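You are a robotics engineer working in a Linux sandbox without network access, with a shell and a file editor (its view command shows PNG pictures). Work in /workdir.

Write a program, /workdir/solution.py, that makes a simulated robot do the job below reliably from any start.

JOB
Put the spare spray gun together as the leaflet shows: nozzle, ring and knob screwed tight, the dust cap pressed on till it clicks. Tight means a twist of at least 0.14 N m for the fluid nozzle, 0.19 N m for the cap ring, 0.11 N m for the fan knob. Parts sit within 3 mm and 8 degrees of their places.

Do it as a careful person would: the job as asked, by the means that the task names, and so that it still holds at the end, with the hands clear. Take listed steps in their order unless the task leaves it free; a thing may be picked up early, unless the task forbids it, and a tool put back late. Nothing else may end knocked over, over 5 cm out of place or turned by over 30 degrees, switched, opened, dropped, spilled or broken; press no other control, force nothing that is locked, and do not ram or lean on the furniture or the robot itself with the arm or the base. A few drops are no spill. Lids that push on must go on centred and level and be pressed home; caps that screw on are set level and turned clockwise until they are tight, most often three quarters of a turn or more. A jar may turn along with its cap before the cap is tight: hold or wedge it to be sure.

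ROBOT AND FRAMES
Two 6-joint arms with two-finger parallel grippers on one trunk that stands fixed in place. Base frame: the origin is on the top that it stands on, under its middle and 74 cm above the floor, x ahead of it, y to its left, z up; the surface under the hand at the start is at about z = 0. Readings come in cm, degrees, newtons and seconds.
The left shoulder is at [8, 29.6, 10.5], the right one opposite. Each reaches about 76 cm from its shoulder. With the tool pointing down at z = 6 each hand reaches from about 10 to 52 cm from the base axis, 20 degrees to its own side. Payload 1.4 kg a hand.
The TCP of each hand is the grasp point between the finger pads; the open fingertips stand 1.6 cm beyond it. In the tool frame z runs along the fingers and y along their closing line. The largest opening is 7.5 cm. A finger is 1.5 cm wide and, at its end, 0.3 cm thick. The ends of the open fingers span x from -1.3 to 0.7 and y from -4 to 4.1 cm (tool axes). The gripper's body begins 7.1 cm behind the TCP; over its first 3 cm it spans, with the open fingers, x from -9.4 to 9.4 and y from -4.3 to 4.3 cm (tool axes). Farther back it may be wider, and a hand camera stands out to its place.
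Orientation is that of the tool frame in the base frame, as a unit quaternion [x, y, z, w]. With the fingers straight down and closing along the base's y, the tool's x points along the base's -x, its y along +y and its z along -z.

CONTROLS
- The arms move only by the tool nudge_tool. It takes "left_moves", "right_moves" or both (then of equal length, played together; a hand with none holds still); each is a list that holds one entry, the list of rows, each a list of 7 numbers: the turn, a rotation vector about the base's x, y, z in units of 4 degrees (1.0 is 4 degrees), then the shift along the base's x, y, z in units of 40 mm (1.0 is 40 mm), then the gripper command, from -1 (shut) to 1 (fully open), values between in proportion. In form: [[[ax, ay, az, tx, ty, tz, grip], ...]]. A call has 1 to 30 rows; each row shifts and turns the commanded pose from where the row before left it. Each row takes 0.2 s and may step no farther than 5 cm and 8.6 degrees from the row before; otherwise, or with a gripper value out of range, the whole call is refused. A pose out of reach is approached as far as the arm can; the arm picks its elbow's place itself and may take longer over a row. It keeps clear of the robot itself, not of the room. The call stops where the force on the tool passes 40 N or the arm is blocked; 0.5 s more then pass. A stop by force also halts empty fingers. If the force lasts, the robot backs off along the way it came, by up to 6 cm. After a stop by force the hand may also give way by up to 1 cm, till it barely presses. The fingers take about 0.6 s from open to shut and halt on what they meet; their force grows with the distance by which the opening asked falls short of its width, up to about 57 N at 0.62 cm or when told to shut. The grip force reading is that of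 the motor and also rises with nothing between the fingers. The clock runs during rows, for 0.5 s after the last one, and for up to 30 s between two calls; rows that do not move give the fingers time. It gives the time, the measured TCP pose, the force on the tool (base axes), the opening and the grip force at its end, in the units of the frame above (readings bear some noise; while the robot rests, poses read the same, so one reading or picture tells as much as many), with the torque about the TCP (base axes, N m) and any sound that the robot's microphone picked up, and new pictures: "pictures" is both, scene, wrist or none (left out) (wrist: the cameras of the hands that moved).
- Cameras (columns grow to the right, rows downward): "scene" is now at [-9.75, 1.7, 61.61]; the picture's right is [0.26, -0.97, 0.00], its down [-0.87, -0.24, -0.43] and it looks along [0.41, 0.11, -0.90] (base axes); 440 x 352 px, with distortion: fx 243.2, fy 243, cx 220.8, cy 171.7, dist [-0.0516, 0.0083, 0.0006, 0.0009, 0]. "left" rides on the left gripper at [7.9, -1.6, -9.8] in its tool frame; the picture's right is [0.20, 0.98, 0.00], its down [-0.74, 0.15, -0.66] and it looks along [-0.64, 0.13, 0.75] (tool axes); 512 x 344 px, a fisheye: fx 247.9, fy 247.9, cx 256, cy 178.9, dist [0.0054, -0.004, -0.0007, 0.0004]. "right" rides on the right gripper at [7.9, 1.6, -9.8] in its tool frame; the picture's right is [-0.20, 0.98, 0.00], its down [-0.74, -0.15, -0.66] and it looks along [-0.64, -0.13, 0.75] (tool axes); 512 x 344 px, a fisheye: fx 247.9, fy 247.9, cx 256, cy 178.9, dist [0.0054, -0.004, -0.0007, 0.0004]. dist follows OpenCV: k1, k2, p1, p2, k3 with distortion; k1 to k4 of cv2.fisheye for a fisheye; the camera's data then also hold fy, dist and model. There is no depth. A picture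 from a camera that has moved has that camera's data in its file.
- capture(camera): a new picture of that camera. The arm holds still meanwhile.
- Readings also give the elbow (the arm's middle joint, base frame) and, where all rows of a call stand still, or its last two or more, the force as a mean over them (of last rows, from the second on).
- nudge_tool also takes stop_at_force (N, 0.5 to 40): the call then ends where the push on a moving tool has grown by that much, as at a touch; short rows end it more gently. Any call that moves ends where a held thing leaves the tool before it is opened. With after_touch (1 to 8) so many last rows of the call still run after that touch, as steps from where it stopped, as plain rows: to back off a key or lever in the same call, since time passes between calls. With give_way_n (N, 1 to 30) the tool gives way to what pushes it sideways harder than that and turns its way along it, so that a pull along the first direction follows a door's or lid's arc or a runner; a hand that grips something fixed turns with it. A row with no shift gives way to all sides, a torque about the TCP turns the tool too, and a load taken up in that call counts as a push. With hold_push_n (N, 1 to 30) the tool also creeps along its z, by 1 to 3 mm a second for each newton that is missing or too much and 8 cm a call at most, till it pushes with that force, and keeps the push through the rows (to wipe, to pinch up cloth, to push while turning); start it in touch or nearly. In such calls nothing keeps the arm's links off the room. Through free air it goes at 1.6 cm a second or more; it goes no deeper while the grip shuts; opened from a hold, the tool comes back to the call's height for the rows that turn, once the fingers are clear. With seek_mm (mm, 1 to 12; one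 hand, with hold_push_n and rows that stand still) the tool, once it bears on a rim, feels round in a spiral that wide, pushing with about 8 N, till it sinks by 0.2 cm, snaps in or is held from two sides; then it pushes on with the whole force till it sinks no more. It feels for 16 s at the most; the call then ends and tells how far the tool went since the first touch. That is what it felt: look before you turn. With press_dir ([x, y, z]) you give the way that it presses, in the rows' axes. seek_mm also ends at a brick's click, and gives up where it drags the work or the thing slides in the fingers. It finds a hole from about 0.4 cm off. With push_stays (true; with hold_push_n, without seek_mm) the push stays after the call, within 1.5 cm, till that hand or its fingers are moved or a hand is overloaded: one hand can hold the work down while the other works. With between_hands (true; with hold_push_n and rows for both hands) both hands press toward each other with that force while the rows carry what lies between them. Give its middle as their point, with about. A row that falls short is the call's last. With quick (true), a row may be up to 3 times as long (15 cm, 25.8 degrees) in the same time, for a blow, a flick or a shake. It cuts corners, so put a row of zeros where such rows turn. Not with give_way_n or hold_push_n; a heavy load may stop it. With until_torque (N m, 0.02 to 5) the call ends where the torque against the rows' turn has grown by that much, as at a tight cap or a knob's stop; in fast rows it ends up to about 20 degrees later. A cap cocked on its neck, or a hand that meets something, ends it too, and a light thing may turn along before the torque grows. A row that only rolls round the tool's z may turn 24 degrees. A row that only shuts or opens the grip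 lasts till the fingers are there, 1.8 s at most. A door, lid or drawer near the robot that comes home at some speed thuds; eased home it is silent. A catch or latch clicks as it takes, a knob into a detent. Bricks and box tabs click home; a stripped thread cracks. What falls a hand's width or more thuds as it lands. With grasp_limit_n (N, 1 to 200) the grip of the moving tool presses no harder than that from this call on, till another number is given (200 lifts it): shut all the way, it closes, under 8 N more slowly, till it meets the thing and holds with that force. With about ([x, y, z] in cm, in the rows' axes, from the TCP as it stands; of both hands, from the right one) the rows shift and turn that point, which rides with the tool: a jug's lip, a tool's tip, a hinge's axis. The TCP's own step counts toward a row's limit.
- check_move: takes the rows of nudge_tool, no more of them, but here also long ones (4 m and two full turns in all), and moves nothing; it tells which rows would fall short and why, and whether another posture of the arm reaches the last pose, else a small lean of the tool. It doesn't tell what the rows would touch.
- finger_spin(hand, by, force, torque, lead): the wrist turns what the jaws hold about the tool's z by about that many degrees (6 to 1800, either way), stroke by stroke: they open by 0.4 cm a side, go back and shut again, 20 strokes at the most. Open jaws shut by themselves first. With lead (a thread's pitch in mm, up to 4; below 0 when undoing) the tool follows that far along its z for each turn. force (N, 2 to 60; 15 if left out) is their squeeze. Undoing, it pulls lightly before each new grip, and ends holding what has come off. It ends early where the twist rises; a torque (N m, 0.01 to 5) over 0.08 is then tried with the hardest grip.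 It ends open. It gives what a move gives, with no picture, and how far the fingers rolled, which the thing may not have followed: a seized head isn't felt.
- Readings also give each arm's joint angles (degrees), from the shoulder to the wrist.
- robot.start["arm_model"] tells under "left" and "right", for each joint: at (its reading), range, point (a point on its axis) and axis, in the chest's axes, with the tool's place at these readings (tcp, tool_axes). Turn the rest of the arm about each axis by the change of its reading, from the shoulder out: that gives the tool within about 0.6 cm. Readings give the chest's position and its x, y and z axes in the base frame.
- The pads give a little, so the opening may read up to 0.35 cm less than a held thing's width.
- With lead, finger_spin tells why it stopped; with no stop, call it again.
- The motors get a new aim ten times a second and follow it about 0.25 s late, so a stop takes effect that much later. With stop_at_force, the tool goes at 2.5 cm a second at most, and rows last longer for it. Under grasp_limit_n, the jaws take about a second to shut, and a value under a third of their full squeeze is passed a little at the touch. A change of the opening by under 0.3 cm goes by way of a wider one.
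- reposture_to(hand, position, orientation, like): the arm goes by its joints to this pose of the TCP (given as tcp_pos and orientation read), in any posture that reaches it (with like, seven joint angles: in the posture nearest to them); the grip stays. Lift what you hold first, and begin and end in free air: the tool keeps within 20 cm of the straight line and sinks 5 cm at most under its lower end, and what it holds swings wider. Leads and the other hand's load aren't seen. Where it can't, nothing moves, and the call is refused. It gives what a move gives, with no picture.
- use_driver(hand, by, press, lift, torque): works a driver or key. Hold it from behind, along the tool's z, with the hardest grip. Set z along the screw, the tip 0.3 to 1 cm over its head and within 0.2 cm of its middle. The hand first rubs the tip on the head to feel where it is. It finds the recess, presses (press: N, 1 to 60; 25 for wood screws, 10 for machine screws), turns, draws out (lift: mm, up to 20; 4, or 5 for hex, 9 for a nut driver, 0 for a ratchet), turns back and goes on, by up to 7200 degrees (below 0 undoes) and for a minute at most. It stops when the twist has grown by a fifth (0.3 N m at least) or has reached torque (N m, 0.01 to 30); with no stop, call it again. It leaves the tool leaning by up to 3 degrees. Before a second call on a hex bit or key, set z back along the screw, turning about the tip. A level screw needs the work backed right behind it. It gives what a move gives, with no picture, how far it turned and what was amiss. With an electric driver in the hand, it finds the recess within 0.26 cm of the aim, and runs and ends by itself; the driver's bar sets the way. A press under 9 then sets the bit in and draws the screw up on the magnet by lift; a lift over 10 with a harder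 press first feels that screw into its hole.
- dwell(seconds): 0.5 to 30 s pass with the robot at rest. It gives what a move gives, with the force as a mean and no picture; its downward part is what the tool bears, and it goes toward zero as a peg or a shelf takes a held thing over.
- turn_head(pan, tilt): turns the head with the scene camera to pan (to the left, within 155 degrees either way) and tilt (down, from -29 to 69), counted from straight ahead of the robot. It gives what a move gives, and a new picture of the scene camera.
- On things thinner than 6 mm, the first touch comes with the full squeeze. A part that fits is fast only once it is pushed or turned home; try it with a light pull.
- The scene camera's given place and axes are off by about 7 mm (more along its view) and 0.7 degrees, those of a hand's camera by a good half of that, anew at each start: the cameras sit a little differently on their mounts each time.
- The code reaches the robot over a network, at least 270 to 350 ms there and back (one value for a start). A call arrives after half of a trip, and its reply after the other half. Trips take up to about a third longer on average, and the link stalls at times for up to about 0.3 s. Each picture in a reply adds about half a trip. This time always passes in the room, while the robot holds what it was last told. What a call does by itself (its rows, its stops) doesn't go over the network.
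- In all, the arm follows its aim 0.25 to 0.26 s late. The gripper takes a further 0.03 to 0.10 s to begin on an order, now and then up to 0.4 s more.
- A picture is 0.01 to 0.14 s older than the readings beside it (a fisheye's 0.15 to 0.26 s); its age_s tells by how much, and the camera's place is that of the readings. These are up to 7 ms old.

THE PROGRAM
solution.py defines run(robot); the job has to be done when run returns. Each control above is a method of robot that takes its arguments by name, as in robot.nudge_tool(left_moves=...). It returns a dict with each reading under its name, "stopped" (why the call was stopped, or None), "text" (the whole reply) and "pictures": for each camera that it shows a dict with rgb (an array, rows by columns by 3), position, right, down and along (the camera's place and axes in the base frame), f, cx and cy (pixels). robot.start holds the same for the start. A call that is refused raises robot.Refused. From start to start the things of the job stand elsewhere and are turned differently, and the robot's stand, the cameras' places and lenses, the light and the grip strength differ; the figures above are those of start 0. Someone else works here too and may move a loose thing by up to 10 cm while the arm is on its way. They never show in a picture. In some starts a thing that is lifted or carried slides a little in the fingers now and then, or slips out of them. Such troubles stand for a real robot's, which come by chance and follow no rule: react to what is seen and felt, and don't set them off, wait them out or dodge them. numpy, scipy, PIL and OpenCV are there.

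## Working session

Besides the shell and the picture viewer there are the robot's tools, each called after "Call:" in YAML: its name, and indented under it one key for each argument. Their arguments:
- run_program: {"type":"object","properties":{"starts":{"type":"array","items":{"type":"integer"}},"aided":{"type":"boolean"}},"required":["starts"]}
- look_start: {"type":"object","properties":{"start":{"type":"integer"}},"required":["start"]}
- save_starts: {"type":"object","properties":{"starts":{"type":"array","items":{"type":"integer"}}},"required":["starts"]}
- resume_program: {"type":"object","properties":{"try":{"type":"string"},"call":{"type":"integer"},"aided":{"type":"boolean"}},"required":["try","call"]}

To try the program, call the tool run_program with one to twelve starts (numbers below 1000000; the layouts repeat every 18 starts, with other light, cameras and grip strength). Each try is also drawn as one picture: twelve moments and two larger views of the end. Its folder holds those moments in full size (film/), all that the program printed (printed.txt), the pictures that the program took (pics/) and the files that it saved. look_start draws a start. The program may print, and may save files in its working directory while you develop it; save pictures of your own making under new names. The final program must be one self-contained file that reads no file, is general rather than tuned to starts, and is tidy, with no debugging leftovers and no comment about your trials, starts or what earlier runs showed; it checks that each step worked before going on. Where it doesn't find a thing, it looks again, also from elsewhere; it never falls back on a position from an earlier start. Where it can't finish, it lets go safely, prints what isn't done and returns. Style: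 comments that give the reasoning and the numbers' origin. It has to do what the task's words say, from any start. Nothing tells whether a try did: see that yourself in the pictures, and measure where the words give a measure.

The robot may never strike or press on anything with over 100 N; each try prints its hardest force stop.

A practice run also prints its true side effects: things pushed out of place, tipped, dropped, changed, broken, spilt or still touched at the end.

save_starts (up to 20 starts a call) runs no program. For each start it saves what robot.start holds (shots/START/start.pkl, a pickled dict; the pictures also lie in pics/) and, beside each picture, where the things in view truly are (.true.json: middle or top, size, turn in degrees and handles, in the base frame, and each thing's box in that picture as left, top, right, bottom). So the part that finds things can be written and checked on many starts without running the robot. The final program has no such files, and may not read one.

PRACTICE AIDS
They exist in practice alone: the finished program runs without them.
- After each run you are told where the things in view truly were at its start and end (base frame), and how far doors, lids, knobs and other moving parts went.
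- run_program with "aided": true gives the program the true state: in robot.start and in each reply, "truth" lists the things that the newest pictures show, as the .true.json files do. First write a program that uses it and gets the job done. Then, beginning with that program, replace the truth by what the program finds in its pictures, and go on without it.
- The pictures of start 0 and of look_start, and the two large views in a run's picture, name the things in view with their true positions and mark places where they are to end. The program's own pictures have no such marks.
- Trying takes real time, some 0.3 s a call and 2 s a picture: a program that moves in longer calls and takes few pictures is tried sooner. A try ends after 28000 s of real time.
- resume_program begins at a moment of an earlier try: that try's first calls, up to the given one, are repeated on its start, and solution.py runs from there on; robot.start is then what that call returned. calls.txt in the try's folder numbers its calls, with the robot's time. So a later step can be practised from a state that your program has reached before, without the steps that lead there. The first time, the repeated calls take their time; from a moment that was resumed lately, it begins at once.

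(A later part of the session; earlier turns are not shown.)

```bash
cd /workdir; cat > tmp/d.sh <<'E'
#!/bin/bash
# d.sh run from to  (call numbers)
awk -v a=$2 -v b=$3 '{n=substr($1,2)+0} n>=a && n<=b' /workdir/runs/$1/dbg.txt | sed 's/  */ /g; s/\[ /[/g; s/ \]/]/g; s/fwd,side,z //; s/ centre.*//; s/stopped //' | cut -c1-${4:-190}
E
chmod +x tmp/d.sh; tmp/d.sh 012_start8 42 400 | grep -v "load True\|look" 
```

```text
[42 83s] sits air baffle [-0.02 -0.02 15.61] foot 15.21 lean 1 yaw 30 TRUE [25.5, 4.0, 15.6] foot 15.2 yaw -40.0 tilt 0
[42 83s] PRINT the air baffle is on
[42 83s] plan nozzle seal 0.94 left heading 13 pitch 25 [22.92 23.05 2.] foot 1.80 lean 0 yaw -0
[42 83s] take nozzle seal
[50 99s] shut 1.87 12 F [-0.9 -0.2 0.8]
[61 115s] sink [0.01 -0.02 17.57] lean [-0.38 -0.09] yaw -69 F [1.3 -1.3 1.] gap 1.87
[62 117s] sink [-0.01 0.06 17.11] lean [-0.17 -0.11] yaw -68 F [1.5 -1.8 3.5] gap 1.87
[63 119s] sink [0.01 -0.01 16.39] lean [0.03 0.04] yaw -68 F [1.9 -2.2 2.] gap 1.87
[64 121s] sink [0.01 -0.02 16.33] lean [-0.57 -0.04] yaw -68 F [0.9 -1.9 3.4] gap 1.87
[68 125s] sits nozzle seal [0. 0.01 16.27] foot 16.07 lean 0 yaw -68 TRUE [25.5, 4.0, 16.2] foot 16.0 yaw -139.0 tilt 0
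[68 125s] PRINT the nozzle seal is on
[68 125s] plan fluid nozzle 0.92 left heading -34 pitch 25 [10.28 11.68 1.08] foot -0.03 lean 0 yaw -4
[68 125s] take fluid nozzle
[70 133s] PRINT the fluid nozzle is not where it was seen
[71 135s] plan fluid nozzle 0.82 left heading -167 pitch 30 [4.48 9.71 1.14] foot 0.03 lean 0 yaw 43
[71 135s] take fluid nozzle
[81 154s] shut 1.83 30 F [0.7 -0.9 5.1]
[92 172s] sink [-0.01 -0. 17.6] lean [-0.15 -0.34] yaw -167 F [0.8 -2.9 1.5] gap 1.83
[93 174s] sink [0. -0. 16.94] lean [-0.13 0.18] yaw -165 F [0.4 -2.5 1.6] gap 1.83
[94 176s] sink [-0.02 0.01 16.7] lean [0.05 0.01] yaw -166 F [1.6 -2.8 3.7] gap 1.83
[95 180s] twist -15>-105 at -104 total 90 M 0.03 [0.09 -0.04 16.68] lean [-0.34 0.07] yaw 105 F [-2.7 -0.7 -1.9] gap 1.8
[99 184s] sits fluid nozzle [0. 0. 17.82] foot 16.71 lean 0 yaw 104 TRUE [25.5, 4.0, 17.8] foot 16.7 yaw 104.0 tilt 0
[104 194s] regrip fluid nozzle left pitch -30 [7. -117.] gap 1.83
[105 198s] twist -45>-117 at -117 total 162 M 0.04 [0.15 -0.13 16.59] lean [-0.99 0.17] yaw 33 F [-3.8 0.7 0.2] gap 1.83
[108 210s] twist 4>-117 at -116 total 281 M 0.04 [0.09 -0.13 16.74] lean [-0.73 -0.08] yaw 33 F [-3.1 1.2 -0.1] gap 1.8
[111 223s] twist 4>-117 at -117 total 402 M 0.07 [0.13 -0.14 16.56] lean [-0.69 0.25] yaw 33 F [-1.5 -0.1 0.1] gap 1.83
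[114 234s] twist 3>-117 at -116 total 521 M 0.03 [0.1 -0.14 16.65] lean [-0.76 0.3] yaw 33 F [-2.7 1.2 0.3] gap 1.83
[117 248s] twist 4>-117 at -117 total 642 M 0.02 [0.18 -0.12 16.48] lean [-0.71 0.2] yaw 32 F [-3. 0.9 -0.1] gap 1.83
[120 261s] twist 3>-117 at -117 total 762 M 0.06 [0.13 -0.1 16.48] lean [-0.54 0.12] yaw 33 F [-3.6 1. 0.2] gap 1.83
[123 272s] twist 3>-117 at -117 total 882 M 0.07 [0.12 -0.11 16.44] lean [-0.72 0.19] yaw 32 F [-1.2 -0.5 1.] gap 1.83
[126 285s] twist 3>-117 at -117 total 1002 M 0.02 [0.2 -0.1 16.45] lean [-0.66 0.14] yaw 32 F [-2.9 0.5 0.5] gap 1.83
[129 297s] twist 4>-117 at -85 total 1091 M -0.08 [-0.01 -0.05 16.42] lean [-0.17 0.69] yaw 64 F [1.2 -0.7 0.9] gap 1.83 in row 17 (left hand): the torque grew by the amount asked; the comma
[130 298s] twist -85>-89 at -88 total 1094 M 0.18 [0.03 -0.08 16.39] lean [-0.26 0.4] yaw 61 F [-2.7 1.5 -0.3] gap 1.83 
[131 300s] twist -89>-93 at -92 total 1097 M 0.21 [0.05 -0.12 16.38] lean [-0.29 0.6] yaw 57 F [-3.3 0.6 0.1] gap 1.83 
[132 301s] twist -93>-97 at -95 total 1101 M 0.23 [0.03 -0.11 16.39] lean [-0.23 0.68] yaw 54 F [-0.9 -0.8 0.6] gap 1.83 
[133 302s] twist -97>-101 at -100 total 1105 M 0.24 [0.06 -0.15 16.38] lean [-0.37 0.9] yaw 50 F [-2.9 0.4 0.1] gap 1.83 
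[134 303s] twist -101>-105 at -103 total 1109 M 0.35 [0.11 -0.14 16.38] lean [-0.37 0.96] yaw 46 F [-2.6 -2.1 -0.6] gap 1.85 
[138 308s] sits fluid nozzle [0. 0.01 17.55] foot 16.45 lean 1 yaw 169 TRUE [25.5, 4.0, 17.5] foot 16.4 yaw 168.0 tilt 0
[138 308s] PRINT the fluid nozzle is on
[138 308s] plan air cap 0.78 left heading -117 pitch 30 [37.26 6.69 1.73] foot -0.07 lean 0 yaw 168
[138 308s] take air cap
[148 325s] shut 2.88 35 F [-3.1 1.6 0.4]
[158 342s] sink [0.01 -0.01 17.79] lean [0.06 0.03] yaw -89 F [1.7 -2.3 2.1] gap 2.88
[159 344s] sink [-0.03 0.01 17.1] lean [-0.43 -0.02] yaw -88 F [1.7 -2.4 2.6] gap 2.88
[160 346s] sink [0.09 0.05 16.4] lean [-0.27 -0.11] yaw -89 F [1.3 -3.6 2.4] gap 2.88
[161 348s] sink [0.08 0.01 15.99] lean [-0.77 0.29] yaw -88 F [2.3 -2.2 4.1] gap 2.88
[165 352s] sits air cap [0.02 -0.01 17.82] foot 16.02 lean 0 yaw -91 TRUE [25.5, 4.0, 17.8] foot 16.0 yaw -92.0 tilt 1
[165 352s] PRINT the air cap is on
[165 352s] plan cap ring 0.55 right heading 7 pitch 35 [33.13 -15.92 1.35] foot -0.06 lean 0 yaw -0
[168 362s] gun True [0.8 1.19 0.54 2.66 1.57 -2.11]
[170 367s] gun True [-0.19 -0.15 0.07 0.12 -0.07 0.12]
[176 380s] calibrated right gun [24.54 3.95 0.52] {' ring': ([33.0, -15.0], 0.9), 't cap': ([11.0, -4.0], 0.9), ' knob': ([24.0, -14.0], 0.89)}
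[176 380s] plan cap ring 0.64 right heading -2 pitch 35 [33.31 -15.46 1.28] foot -0.13 lean 0 yaw -0
[176 380s] take cap ring
[186 397s] shut 4.71 30 F [1.2 0.6 -0.6]
[191 408s] gun False [0. -0. -0. 0. 0. 0.]
[199 419s] sink [0.02 0.05 17.76] lean [-0.6 -0.1] yaw 113 F [2.5 2.1 2.] gap 4.71
[200 421s] sink [0.06 -0.03 17.08] lean [0.21 0.09] yaw 113 F [2.2 1.7 2.3] gap 4.71
[201 422s] sink [-0.01 -0.1 16.22] lean [0.11 0.13] yaw 113 F [2.6 2. 1.4] gap 4.71
[202 424s] sink [-0.02 -0.05 15.34] lean [0.04 -0.07] yaw 112 F [1.7 2.5 0.8] gap 4.71
[203 426s] sink [-0.02 0.04 14.74] lean [0.04 0.17] yaw 113 F [2.2 1.8 1.4] gap 4.71
[204 428s] sink [-0.06 -0.05 14.58] lean [0.05 0.22] yaw 112 F [2.7 2.8 3.5] gap 4.73
[205 433s] twist 111>21 at 21 total 90 M 0.06 [-0.01 -0.11 14.54] lean [-0.1 -0.16] yaw 23 F [-0.2 -4.2 -2.3] gap 4.73
[209 438s] sits cap ring [0.04 -0.02 15.89] foot 14.48 lean 1 yaw 23 TRUE [25.5, 4.0, 15.9] foot 14.5 yaw 115.0 tilt 0
[211 445s] gun False [0. -0. -0. 0. 0. 0.]
[217 454s] regrip cap ring right pitch -30 [123. -1.] gap 4.71
[218 462s] twist 123>-1 at 0 total 212 M 0.04 [-0.14 -0.08 14.63] lean [0.2 -0.09] yaw -100 F [0.4 -1.1 0.1] gap 4.71
[221 474s] twist 123>-1 at 1 total 335 M 0.12 [-0.01 -0.12 14.75] lean [-0.46 -0.39] yaw -100 F [0.2 -1.2 1.5] gap 4.66
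[224 489s] twist 124>-1 at -0 total 459 M 0.11 [-0.21 -0.08 14.42] lean [0.41 -0.19] yaw -101 F [-1.2 -4.3 -0.4] gap 4.62
[227 501s] twist 124>-1 at -1 total 583 M 0.11 [-0.19 -0.07 14.3] lean [0.36 -0.31] yaw -101 F [-0.7 -6.1 -0.3] gap 4.62
[230 513s] twist 124>-1 at -0 total 706 M 0.11 [-0.15 -0.01 14.2] lean [0.22 -0.43] yaw -101 F [-0.8 -4.8 -0.3] gap 4.69
[233 525s] twist 123>-1 at -1 total 831 M 0.12 [-0.15 -0.07 14.2] lean [0.27 -0.2] yaw -101 F [-1.1 -5.5 -0.2] gap 4.73
[236 538s] twist 124>-1 at -0 total 954 M 0.07 [-0.17 -0.02 14.22] lean [0.28 -0.48] yaw -101 F [-0.4 -4.9 0.1] gap 4.73
[239 551s] twist 124>-1 at 10 total 1067 M -0.18 [-0.14 -0.01 14.13] lean [0.47 -0.38] yaw -90 F [-0.5 2.5 3.2] gap 4.71 in row 20 (right hand): the torque grew by the amount asked; the comm
[240 553s] twist 10>6 at 8 total 1070 M 0.33 [-0.08 -0.04 14.1] lean [-0.17 -0.2] yaw -93 F [0.9 -5.6 1.] gap 4.71 
[241 554s] twist 6>2 at 4 total 1074 M 0.42 [-0.05 -0.07 14.09] lean [-0.18 -0.08] yaw -97 F [-0.8 -8.3 0.3] gap 4.71 
[242 555s] twist 2>-2 at 0 total 1078 M 0.42 [-0.05 -0.09 14.09] lean [-0.11 0.03] yaw -101 F [0.4 -5.9 0.4] gap 4.71 
[243 557s] twist -2>-6 at -3 total 1080 M 0.67 [0.03 -0.15 14.06] lean [-0.16 0.96] yaw -103 F [-0.2 -7.1 -0.3] gap 4.73 
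[247 561s] sits cap ring [0.03 -0.03 15.47] foot 14.06 lean 1 yaw 112 TRUE [25.5, 4.0, 15.4] foot 14.0 yaw -155.0 tilt 0
[247 561s] PRINT the cap ring is on
[247 561s] plan dust cap 0.75 right heading 100 pitch 40 [10.55 -4.11 1.72] foot -0.01 lean 0 yaw -0
[247 561s] take dust cap
[255 578s] shut 3.61 45 F [-0.1 -0.5 0.3]
[260 587s] gun False [-0. 0. -0. 0. 0. 0.]
[263 591s] sink [-0.03 -0.04 19.93] lean [-0.28 0.01] yaw -39 F [0.7 0.4 -0.1] gap 3.56
[264 593s] sink [0.08 0.08 19.29] lean [-0.46 0.04] yaw -39 F [2. 2.6 1.6] gap 3.56
[265 595s] sink [0.01 -0.01 18.64] lean [-0.16 -0.01] yaw -39 F [1.3 3. 2.] gap 3.56
[266 597s] sink [0.02 -0.09 17.94] lean [-0.15 0.11] yaw -39 F [2.9 3.5 3.6] gap 3.56
[267 599s] sink [0.05 0.03 17.35] lean [-0.11 0.16] yaw -39 F [0.7 3.2 1.4] gap 3.56
[268 600s] sink [0.11 -0.12 17.06] lean [-0.53 0.27] yaw -40 F [0.7 2.6 3.2] gap 3.56
[272 605s] gun False [-0. 0. -0. 0. 0. 0.]
[272 605s] sits dust cap [0. -0.02 18.76] foot 17.04 lean 0 yaw -40 TRUE [25.5, 4.0, 18.7] foot 17.0 yaw -38.0 tilt 0
[274 608s] gun False [-0. 0. -0. 0. 0. 0.]
[279 615s] regrip dust cap right pitch -40 [118. 4.] gap 3.59
[286 624s] gun False [-0. 0. -0. 0. 0. 0.]
[286 624s] sits dust cap [-0.03 0. 18.66] foot 16.93 lean 1 yaw -40 TRUE [25.5, 4.0, 18.6] foot 16.9 yaw -39.0 tilt 0
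[286 624s] sounds ['', 'snap']
[286 624s] PRINT the dust cap is on
[286 624s] plan fan knob 0.91 right heading 11 pitch 30 [24.09 -14.31 1.1] foot -0.01 lean 0 yaw -0
[286 624s] take fan knob
[296 642s] shut 2.31 30 F [0.6 0. 0.]
[301 652s] gun True [-0.19 0.06 -0.02 -0.01 0.14 0.28]
[305 657s] sink [-0.01 0.06 13.55] lean [0.43 0.16] yaw 104 F [-0.7 0.7 -0.1] gap 2.31
[306 659s] sink [0. -0.02 12.91] lean [-0.08 0.3] yaw 104 F [0.8 1. 1.3] gap 2.31
[307 661s] sink [0.02 0. 12.62] lean [-0.2 0.28] yaw 104 F [1.6 0.4 3.3] gap 2.31
[308 665s] twist 116>41 at 40 total 75 M 0.09 [0.08 -0.12 12.7] lean [-0.63 0.53] yaw 29 F [0. -4.9 -3.] gap 2.31 snap
[312 670s] sits fan knob [0.02 -6.62 13.71] foot 12.61 lean 1 yaw 29 TRUE [25.5, -2.6, 13.7] foot 12.6 yaw -79.0 tilt 0
[318 682s] regrip fan knob right pitch -30 [128. 14.] gap 2.29
[319 688s] twist 127>14 at 13 total 189 M 0.06 [0.11 -0.1 12.6] lean [-0.76 0.37] yaw -86 F [-0.3 -2.5 0.2] gap 2.29 snap
[322 701s] twist 128>14 at 14 total 303 M 0.09 [0.1 -0.1 12.83] lean [-1.03 0.17] yaw -85 F [-0.2 -4.8 -0.3] gap 2.24 snap
[325 713s] twist 127>14 at 13 total 417 M 0.08 [0.16 -0.1 12.57] lean [-0.89 0.51] yaw -86 F [0.4 -4.5 0.3] gap 2.27 snap
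[328 726s] twist 128>14 at 13 total 532 M 0.07 [0.21 -0.1 12.47] lean [-1.37 0.65] yaw -86 F [0. -4.4 0.9] gap 2.29 snap
[331 738s] twist 128>14 at 13 total 646 M 0.04 [0.19 -0.11 12.5] lean [-0.95 0.6] yaw -86 F [1.1 -3.5 0.5] gap 2.31 snap
[334 752s] twist 128>14 at 14 total 760 M 0.14 [0.2 -0.09 12.52] lean [-0.95 0.43] yaw -85 F [1. -3.8 -0.5] gap 2.29 snap
[337 766s] twist 128>14 at 13 total 875 M 0.09 [0.22 -0.08 12.43] lean [-0.85 0.5] yaw -86 F [-0.5 -5. -0.3] gap 2.27 snap
[340 780s] twist 128>14 at 14 total 989 M 0.11 [0.24 -0.1 12.38] lean [-1.24 0.57] yaw -86 F [0.2 -4. 0.5] gap 2.27 snap
[343 794s] twist 128>14 at 13 total 1104 M 0.06 [0.25 -0.1 12.36] lean [-1.19 0.53] yaw -86 F [0.8 -2.5 -0.4] gap 2.27 snap
[346 806s] twist 128>14 at 13 total 1218 M 0.08 [0.16 -0.09 12.26] lean [-0.5 0.63] yaw -86 F [-0.5 -4.4 -0.8] gap 2.31 snap
[349 820s] twist 128>14 at 14 total 1332 M 0.07 [0.21 -0.1 12.26] lean [-0.79 0.58] yaw -86 F [0. -4.2 -0.7] gap 2.29 snap
[352 833s] twist 128>14 at 14 total 1447 M 0.03 [0.35 -0.08 12.25] lean [-1.17 0.16] yaw -86 F [0.4 -3. 0.8] gap 2.24 snap
[355 847s] twist 128>14 at 14 total 1561 M 0.04 [0.13 -0.11 12.22] lean [-0.75 0.53] yaw -86 F [0. -3.6 -0.2] gap 2.27 snap
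[358 861s] twist 128>14 at 13 total 1675 M 0.04 [0.14 -0.12 12.18] lean [-0.61 0.78] yaw -86 F [-0.3 -3.7 0.] gap 2.29 snap
[361 875s] twist 128>14 at 13 total 1790 M 0.07 [0.22 -0.1 12.19] lean [-0.86 0.58] yaw -86 F [0. -3.9 -0.5] gap 2.31 snap
[364 888s] twist 127>14 at 13 total 1904 M 0.05 [0.13 -0.1 12.18] lean [-0.53 0.39] yaw -86 F [0.1 -3.1 -0.1] gap 2.29 snap
[367 901s] twist 128>14 at 13 total 2018 M 0.06 [0.21 -0.12 12.03] lean [-0.39 0.62] yaw -86 F [-0.2 -3.9 -0.2] gap 2.24 snap
[370 914s] twist 128>14 at 13 total 2133 M 0.05 [0.24 -0.09 12.03] lean [-0.58 0.32] yaw -86 F [0.9 -3.3 0.] gap 2.24 snap
[373 924s] twist 128>14 at -255 total 2156 M 0.03 [0.11 0. 12.1] lean [-0.51 0.6] yaw 6 F [1.3 0.2 1.3] gap 2.27 in row 5 (right hand): the torque grew by the amount asked; the commanded pos
[374 925s] twist 105>101 at -258 total 2159 M 0.22 [0.08 -0.04 12.09] lean [-0.25 0.47] yaw 3 F [2.2 -0.1 3.5] gap 2.27 snap
[375 926s] twist 101>97 at -262 total 2163 M 0.23 [0.1 -0.04 12.1] lean [-0.38 0.64] yaw -1 F [3.7 0.4 3.2] gap 2.27 snap
[376 927s] twist 97>93 at -266 total 2167 M 0.29 [0.11 -0.06 12.1] lean [-0.05 0.78] yaw -5 F [3.4 0.9 3.4] gap 2.29 snap
[377 928s] twist 93>89 at -269 total 2170 M 0.29 [0.17 -0.07 12.1] lean [-0.48 0.75] yaw -8 F [3.1 0.9 3.] gap 2.29 snap
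[378 930s] twist 89>85 at 87 total 2174 M 0.29 [0.24 -0.06 12.11] lean [-0.32 0.87] yaw -12 F [3.3 0.7 3.7] gap 2.31 snap
[379 931s] twist 85>81 at 82 total 2178 M 0.23 [0.32 -0.08 12.12] lean [-0.63 0.8] yaw -17 F [3.5 0.8 3.1] gap 2.29 snap
[380 932s] twist 81>77 at 78 total 2183 M 0.19 [0.25 -0.07 12.1] lean [-0.35 0.56] yaw -21 F [2.6 0.2 2.5] gap 2.27 snap
[381 934s] twist 77>73 at 74 total 2186 M 0.18 [0.32 -0.1 12.09] lean [-0.8 0.77] yaw -25 F [2. 0.3 0.8] gap 2.24 snap
[382 935s] twist 73>69 at 71 total 2190 M 0.35 [0.36 -0.11 12.1] lean [-0.69 1.05] yaw -28 F [4.8 0.7 2.4] gap 2.24 snap
[386 939s] sits fan knob [0. -6.61 13.12] foot 12.02 lean 0 yaw 74 TRUE [25.5, -2.6, 13.1] foot 12.0 yaw -4.0 tilt 0
[386 939s] PRINT the fan knob is on
[387 944s] PRINT the gun is put together
[387 944s] end
```

```bash
cd /workdir && ls src tmp runs && wc -l src/* && cat src/d_parts.py && cat tmp/dev.py && cat build.sh
```

```text
runs:
002_start1
003_start7
004_start7
005_start7
006_start7
007_start0
007_start10
007_start17
007_start2
007_start7
007_start9
008_start15
008_start4
008_start7
008_start9
010_start11
010_start15
010_start4
010_start7
010_start8
010_start9
011_start1
011_start11
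011_start4
011_start7
011_start8
011_start9
012_start0
012_start1
012_start10
012_start11
012_start13
012_start14
012_start17
012_start2
012_start3
012_start4
012_start7
012_start8

src:
a_geom.py
b_fit.py
c_shapes.py
d_parts.py
e_kin.py
f_room.py
g_find.py
h_arm.py
i_cell.py
j_plan.py
k_job.py

tmp:
_all.py
a.png
arm0.py
b.png
ba.py
base.py
c1.py
cam.py
crop.py
d.sh
dev.py
dims.py
dry.py
dry2.py
dry3.py
dry_0.txt
dry_1.txt
dry_10.txt
dry_11.txt
dry_12.txt
dry_13.txt
dry_14.txt
dry_15.txt
dry_16.txt
dry_17.txt
dry_2.txt
dry_3.txt
dry_4.txt
dry_5.txt
dry_6.txt
dry_7.txt
dry_8.txt
dry_9.txt
dryall.sh
expA.py
expB.py
expC.py
f1.py
f2.py
f3.py
f4.py
f5.py
g1.pkl
gp.pkl
i1.py
i2.py
i3.py
i4.py
k1.pkl
k1.py
k10.py
k2.pkl
k2.py
k3.py
k4.py
k5.py
k6.py
k7.py
k8.py
k9.py
k_0_left.png
k_0_right.png
k_10_left.png
k_10_right.png
k_17_left.png
k_17_right.png
k_2_left.png
k_2_right.png
k_7_left.png
k_7_right.png
k_9_left.png
k_9_right.png
kin.py
leaf.txt
logged.py
m0.png
m1.png
mo.py
mont.py
o.txt
o1.txt
o2.txt
p1.py
p2.py
p3.py
p4.py
p5.py
r1.py
r2.py
r3.py
s1.py
s2.py
series.pkl
sh.py
src_v1
t1.py
t10.py
t2.py
t3.py
t4.py
t5.py
t6.py
t6b.py
t7.py
t8.py
t9.py
v.py
views.pkl
   210 src/a_geom.py
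   165 src/b_fit.py
    97 src/c_shapes.py
    87 src/d_parts.py
    99 src/e_kin.py
    72 src/f_room.py
   237 src/g_find.py
   296 src/h_arm.py
   316 src/i_cell.py
   105 src/j_plan.py
   406 src/k_job.py
  2090 total


# ---------------------------------------------------------------- the parts

class Part:
    """A part to fit. Its frame has z up its axis from the middle of its underside.

    Gripping. width: what the fingers close on; squeeze (N); tip: how far over the underside the fingertips
    end; waist: the height of the middle of the band that can be gripped.
    Heights of its underside on the gun. clear: above all that it has to pass; mouth: where the fit gets narrow;
    rest: where lowering it ends; seat: where it has to end; axis: where on the gun it goes.
    period: the turn after which it looks the same; turns and tight (N m): its thread; peg: its height in store."""

    def __init__(self, name, colour, pieces, width, squeeze, tip, waist, clear, mouth, rest, seat,
                 axis=np.zeros(3), period=0, turns=0, tight=0.0, peg=0.0):
        self.name, self.colour, self.pieces = name, colour, pieces
        self.width, self.squeeze, self.tip, self.waist = width, squeeze, tip, waist
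        self.clear, self.mouth, self.rest, self.seat, self.axis = clear, mouth, rest, seat, axis
        self.period, self.turns, self.tight, self.peg = period, turns, tight, peg
        self.points = np.vstack([piece.points for piece in pieces])
        self.radius, self.height = np.hypot(*self.points[:, :2].T).max(), self.points[:, 2].max()
        self.middle = Z * self.height / 2
        self.room = [pillar(self.radius, (0, self.height))]

    def lowest(self, T):
        return apply(T, self.points)[:, 2].min()

    def resting(self, R, spot):
        """The pose in which it is turned by R, has its middle over the spot, and touches the spot's level."""
        T = pose(-R @ self.middle, R)
        return shifted(T, spot - Z * self.lowest(T))

    def falls(self):
        """The leans (degrees) in which it can come to lie after a fall. The air cap's flange props it up."""
        return {BAFFLE: [0], SEAL: [0], NOZZLE: [0, 90], AIR_CAP: [0, 98]}.get(self, [0, 90, 180])


def lean_of(T):
    return angle_between(T[:3, 2], Z)


def drum(radius, low, high, material, chamfer=0.04):
    return lathe([(radius - 0.03, low), (radius, low + 0.03), (radius, high - chamfer), (radius - chamfer, high)],
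                 material)


def hole(radius, z):
    """A hole in the top, or at z = 0 in the underside."""
    return Mark(circle(radius, z, 20), Z if z else -Z, "hole")


def hexagon(flats, low, high, material):
    """Two of its flats face along x."""
    return Solid(np.vstack([circle(flats / np.sqrt(3), z, 6) for z in (low, high)]) @ turn(Z * 30), material)


# The shapes are fitted to close pictures, and the heights on the gun follow from them. The seal's rest is
# where the fingertips, which reach under it, meet the baffle; it drops the last bit.
BAFFLE = Part("air baffle", "blue", [drum(1.75, 0, 0.8, "blue"), hole(0.52, 0.8)],
              width=3.5, squeeze=20, tip=-0.1, waist=0.4,
              clear=NEEDLE_TOP, mouth=POST_TOP, rest=HEAD_TOP, seat=HEAD_TOP, peg=1.8)
SEAL = Part("nozzle seal", "white", [drum(0.978, 0, 0.4, "white"), hole(0.52, 0.4)],
            width=2.0, squeeze=12, tip=-0.25, waist=0.2,
            clear=NEEDLE_TOP, mouth=POST_TOP, rest=16.3, seat=16.0, peg=1.8)
NOZZLE = Part("fluid nozzle", "grey",
              [hexagon(1.915, 0, 1.03, "grey"), lathe([(0.937, 1.03), (0.31, 2.215)], "grey", 20),
               Mark(circle(0.937, 1.03, 20), Z, "seam"), hole(0.17, 2.215), hole(0.55, 0)],
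              width=1.9, squeeze=30, tip=0.25, waist=0.55,
              clear=NEEDLE_TOP, mouth=POST_TOP, rest=16.7, seat=16.4, period=60, turns=3, tight=0.14)
AIR_CAP = Part("air cap", "red",
               [drum(1.8, 0, 0.48, "red"), drum(1.51, 0.48, 2.55, "red", 0.1), hole(0.5, 2.55), hole(1.2, 0),
                *(block((x - 0.24, x + 0.24), (-0.36, 0.36), (2.5, 3.6), "red", 0.05) for x in (-1.1, 1.1))],
               width=3.0, squeeze=35, tip=1.0, waist=1.7,
               clear=18.6, mouth=17.4, rest=16.0, seat=16.0, period=180)
RING = Part("cap ring", "black",
            [lathe([(2.3, 0), (2.4, 0.1), (2.4, 2.6), (2.22, 2.82)], "black"), hole(1.58, 2.82), hole(1.98, 0)],
            width=4.8, squeeze=30, tip=0.8, waist=1.4,
            clear=19.6, mouth=17.3, rest=14.5, seat=14.03, turns=3, tight=0.19)
DUST_CAP = Part("dust cap", "yellow", [drum(1.85, 0, 3.45, "yellow", 0.17), hole(1.55, 0)],
                width=3.7, squeeze=45, tip=1.3, waist=1.7,
                clear=19.6, mouth=19.6, rest=17.08, seat=16.85)
KNOB = Part("fan knob", "gold",
            [drum(0.735, 0, 0.8, "gold"), lathe([(1.1, 0.78), (1.21, 0.88), (1.21, 1.91), (0.9, 2.21)], "gold"),
             hole(0.36, 0)],
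            width=2.4, squeeze=30, tip=0.7, waist=1.4,
            clear=STUD_TOP, mouth=STUD_TOP, rest=12.6, seat=ARM_TOP, axis=STUD, turns=6, tight=0.11)
PARTS = [BAFFLE, SEAL, NOZZLE, AIR_CAP, RING, DUST_CAP, KNOB]      # the leaflet's order


# ================= development wrapper
import pickle, time, traceback, functools
DEV = dict(globals().get("DEV", {}))
class Logged:
    def __init__(self, robot):
        self._r, self.start, self.Refused, self.log = robot, robot.start, robot.Refused, []
        self.t = 0
    def __getattr__(self, name):
        f = getattr(self._r, name)
        def call(**kw):
            r = f(**kw); self.log.append((name, kw, r)); self.t = r.get("time_s", self.t); return r
        return call
    def save(self, extra=None):
        def slim(r):
            r = dict(r); r['pictures'] = {k: {**v, 'rgb': cv2.imencode('.png', np.ascontiguousarray(v['rgb']))[1]} for k, v in (r.get('pictures') or {}).items()}
            return r
        pickle.dump(dict(start=slim(self.start), calls=[(n, kw, slim(r)) for n, kw, r in self.log], extra=extra), open('log.pkl', 'wb'))

_J = [None]
def say(*a):
    r = _J[0].robot
    with open("dbg.txt", "a") as f:
        _print(f"[{len(r.log)} {r.t:.0f}s]", *a, file=f)
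_print = print
def print(*a):
    say("PRINT", *a)

def truth(name):
    r = _J[0].robot
    for _, _, rep in r.log[::-1] + [(0, 0, r.start)]:
        t = rep.get("truth") or []
        for x in (t["things"] if isinstance(t, dict) else t):
            if x["name"] == name:
                return f"TRUE {x['centre']} foot {x['foot_top_z'][0]} yaw {x['yaw']} tilt {x['tilt']}"
    return ""

def pstr(T, part):
    return "None" if T is None else f"{apply(T, part.middle)} foot {T[2,3]:.2f} lean {lean_of(T):.0f} yaw {bearing(T[:,0]):.0f}"

class Dev(Job):
    shots = []
    def keep(self, arm, what, part, **k):
        self.shots.append(dict(call=len(self.robot.log), side=arm.side, what=what, part=part and part.name, tool=arm.tool, mount=arm.mount,
                               gun=self.gun, held=arm.held, place=self.places.get(part), gap=arm.gap,
                               fitted={p.name: T for p, T in self.fitted.items()}) | k)
    def off(self, arm, part, held):
        D = inv(self.gun) @ arm.tool @ held
        h = turn(Z * (arm.heading - bearing(self.gun[:, 0])))
        return f"fwd,side,z {(D[:3, 3] - part.axis) @ h} lean {np.degrees(D[:3, 2] @ h)[:2]} yaw {bearing(D[:, 0]):.0f} F {arm.force} gap {arm.gap}"
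    def use(self, arm):
        was = arm.calibrated; super().use(arm)
        if not was: say("calibrated", arm.side, "gun", self.calibration.x[:3], {p.name[-5:]: (T[:2, 3].round(0).tolist(), round(float(self.sure[p]), 2)) for p, T in self.places.items()})
    def plan_pick(self, part, T, at_gun):
        r = super().plan_pick(part, T, at_gun); say("  plan", part.name, f"{r[0]:.2g}", r[1].side, f"heading {r[2]:.0f} pitch {r[3]}", pstr(T, part)); return r
    def search(self, part):
        say("search", part.name); super().search(part); say("  found", pstr(self.places[part], part), round(self.sure[part], 2), truth(part.name))
    def take(self, arm, part, heading, pitch):
        self._arm = arm; say("take", part.name); super().take(arm, part, heading, pitch)
    def sight_part(self, view, part, radius):
        s, T = super().sight_part(view, part, radius); self.keep(self._arm, "table", part, place=self.places[part] if T is None else T)
        say(f"  look {s:.2f}", pstr(T, part), truth(part.name)); return s, T
    def sight_gun(self, arm, picture, reach=6):
        before = inv(arm.tool) @ self.gun; ok = super().sight_gun(arm, picture, reach)
        d = difference(before, inv(arm.tool) @ self.gun, 17 * Z)
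        if not ok or np.abs(d[:3]).max() > 0.15: say("  gun", ok, d)
        return ok
    def sight_load(self, arm, picture):
        before = arm.held; ok = super().sight_load(arm, picture); self.keep(arm, "held", arm.part)
        say("  load", ok, "change", difference(before, arm.held, arm.part.middle), self.off(arm, arm.part, arm.held) if arm.tool[2, 3] > 11 else arm.gap, truth(arm.part.name)); return ok
    def sight_fitted(self, arm, picture, part):
        T = super().sight_fitted(arm, picture, part)
        self.keep(arm, "after", part, **({} if T is None else dict(fitted={p.name: t for p, t in (self.fitted | {part: T}).items()})))
        say("  sits", part.name, pstr(T, part), truth(part.name)); return T
    def height(self, arm, held):
        line = self.off(arm, arm.part, held)
        if line != getattr(self, "_line", ""): say("    sink", line)
        self._line = line
        return super().height(arm, held)
    def shut(self, arm, part, squeeze):
        try: super().shut(arm, part, squeeze)
        finally:
            if part not in self.fitted or abs(arm.gap - part.width) > 0.2: say("  shut", arm.gap, squeeze, "F", arm.force)
    def put_down(self, arm, at_gun):
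        part = arm.part; say("put down", part.name); super().put_down(arm, at_gun); say("  at", pstr(self.places[part], part))
    def regrip(self, part):
        r = super().regrip(part); say("regrip", part.name, r[0].side, "pitch", round(lean_of(r[1]) - 180), np.round(r[2]), "gap", r[0].gap); return r
    def take_off(self, part):
        say("take off", part.name); super().take_off(part)
    def twist(self, arm, part, held, first, last, **o):
        r = super().twist(arm, part, held, first, last, **o)
        say(f"  twist {first:.0f}>{last:.0f} at {arm.heading:.0f} total {self.turned[part]:.0f} M {self.resistance(arm, part):.2f}", self.off(arm, part, held), r or "", arm.sounds, *(("centre", arm.centre) if o else ())); return r
    def press(self, part):
        try: super().press(part)
        finally: say("  sounds", [a.sounds for a in self.arms])

def run(robot):
    np.set_printoptions(precision=2, suppress=True, linewidth=250)
    robot = Logged(robot)
    job = _J[0] = globals().get("Trial", Dev)(robot)
    try:
        job.work()
    except Exception:
        say(traceback.format_exc()); _print(traceback.format_exc()[-400:])
    say("end"); _print("time", robot.t, "calls", len(robot.log))
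    robot.save(job.shots)
#!/bin/bash
# usage: build.sh [extra files]
cd /workdir; cat src/[a-y]_*.py "$@" > solution.py; python -m py_compile solution.py && wc -l solution.py
```

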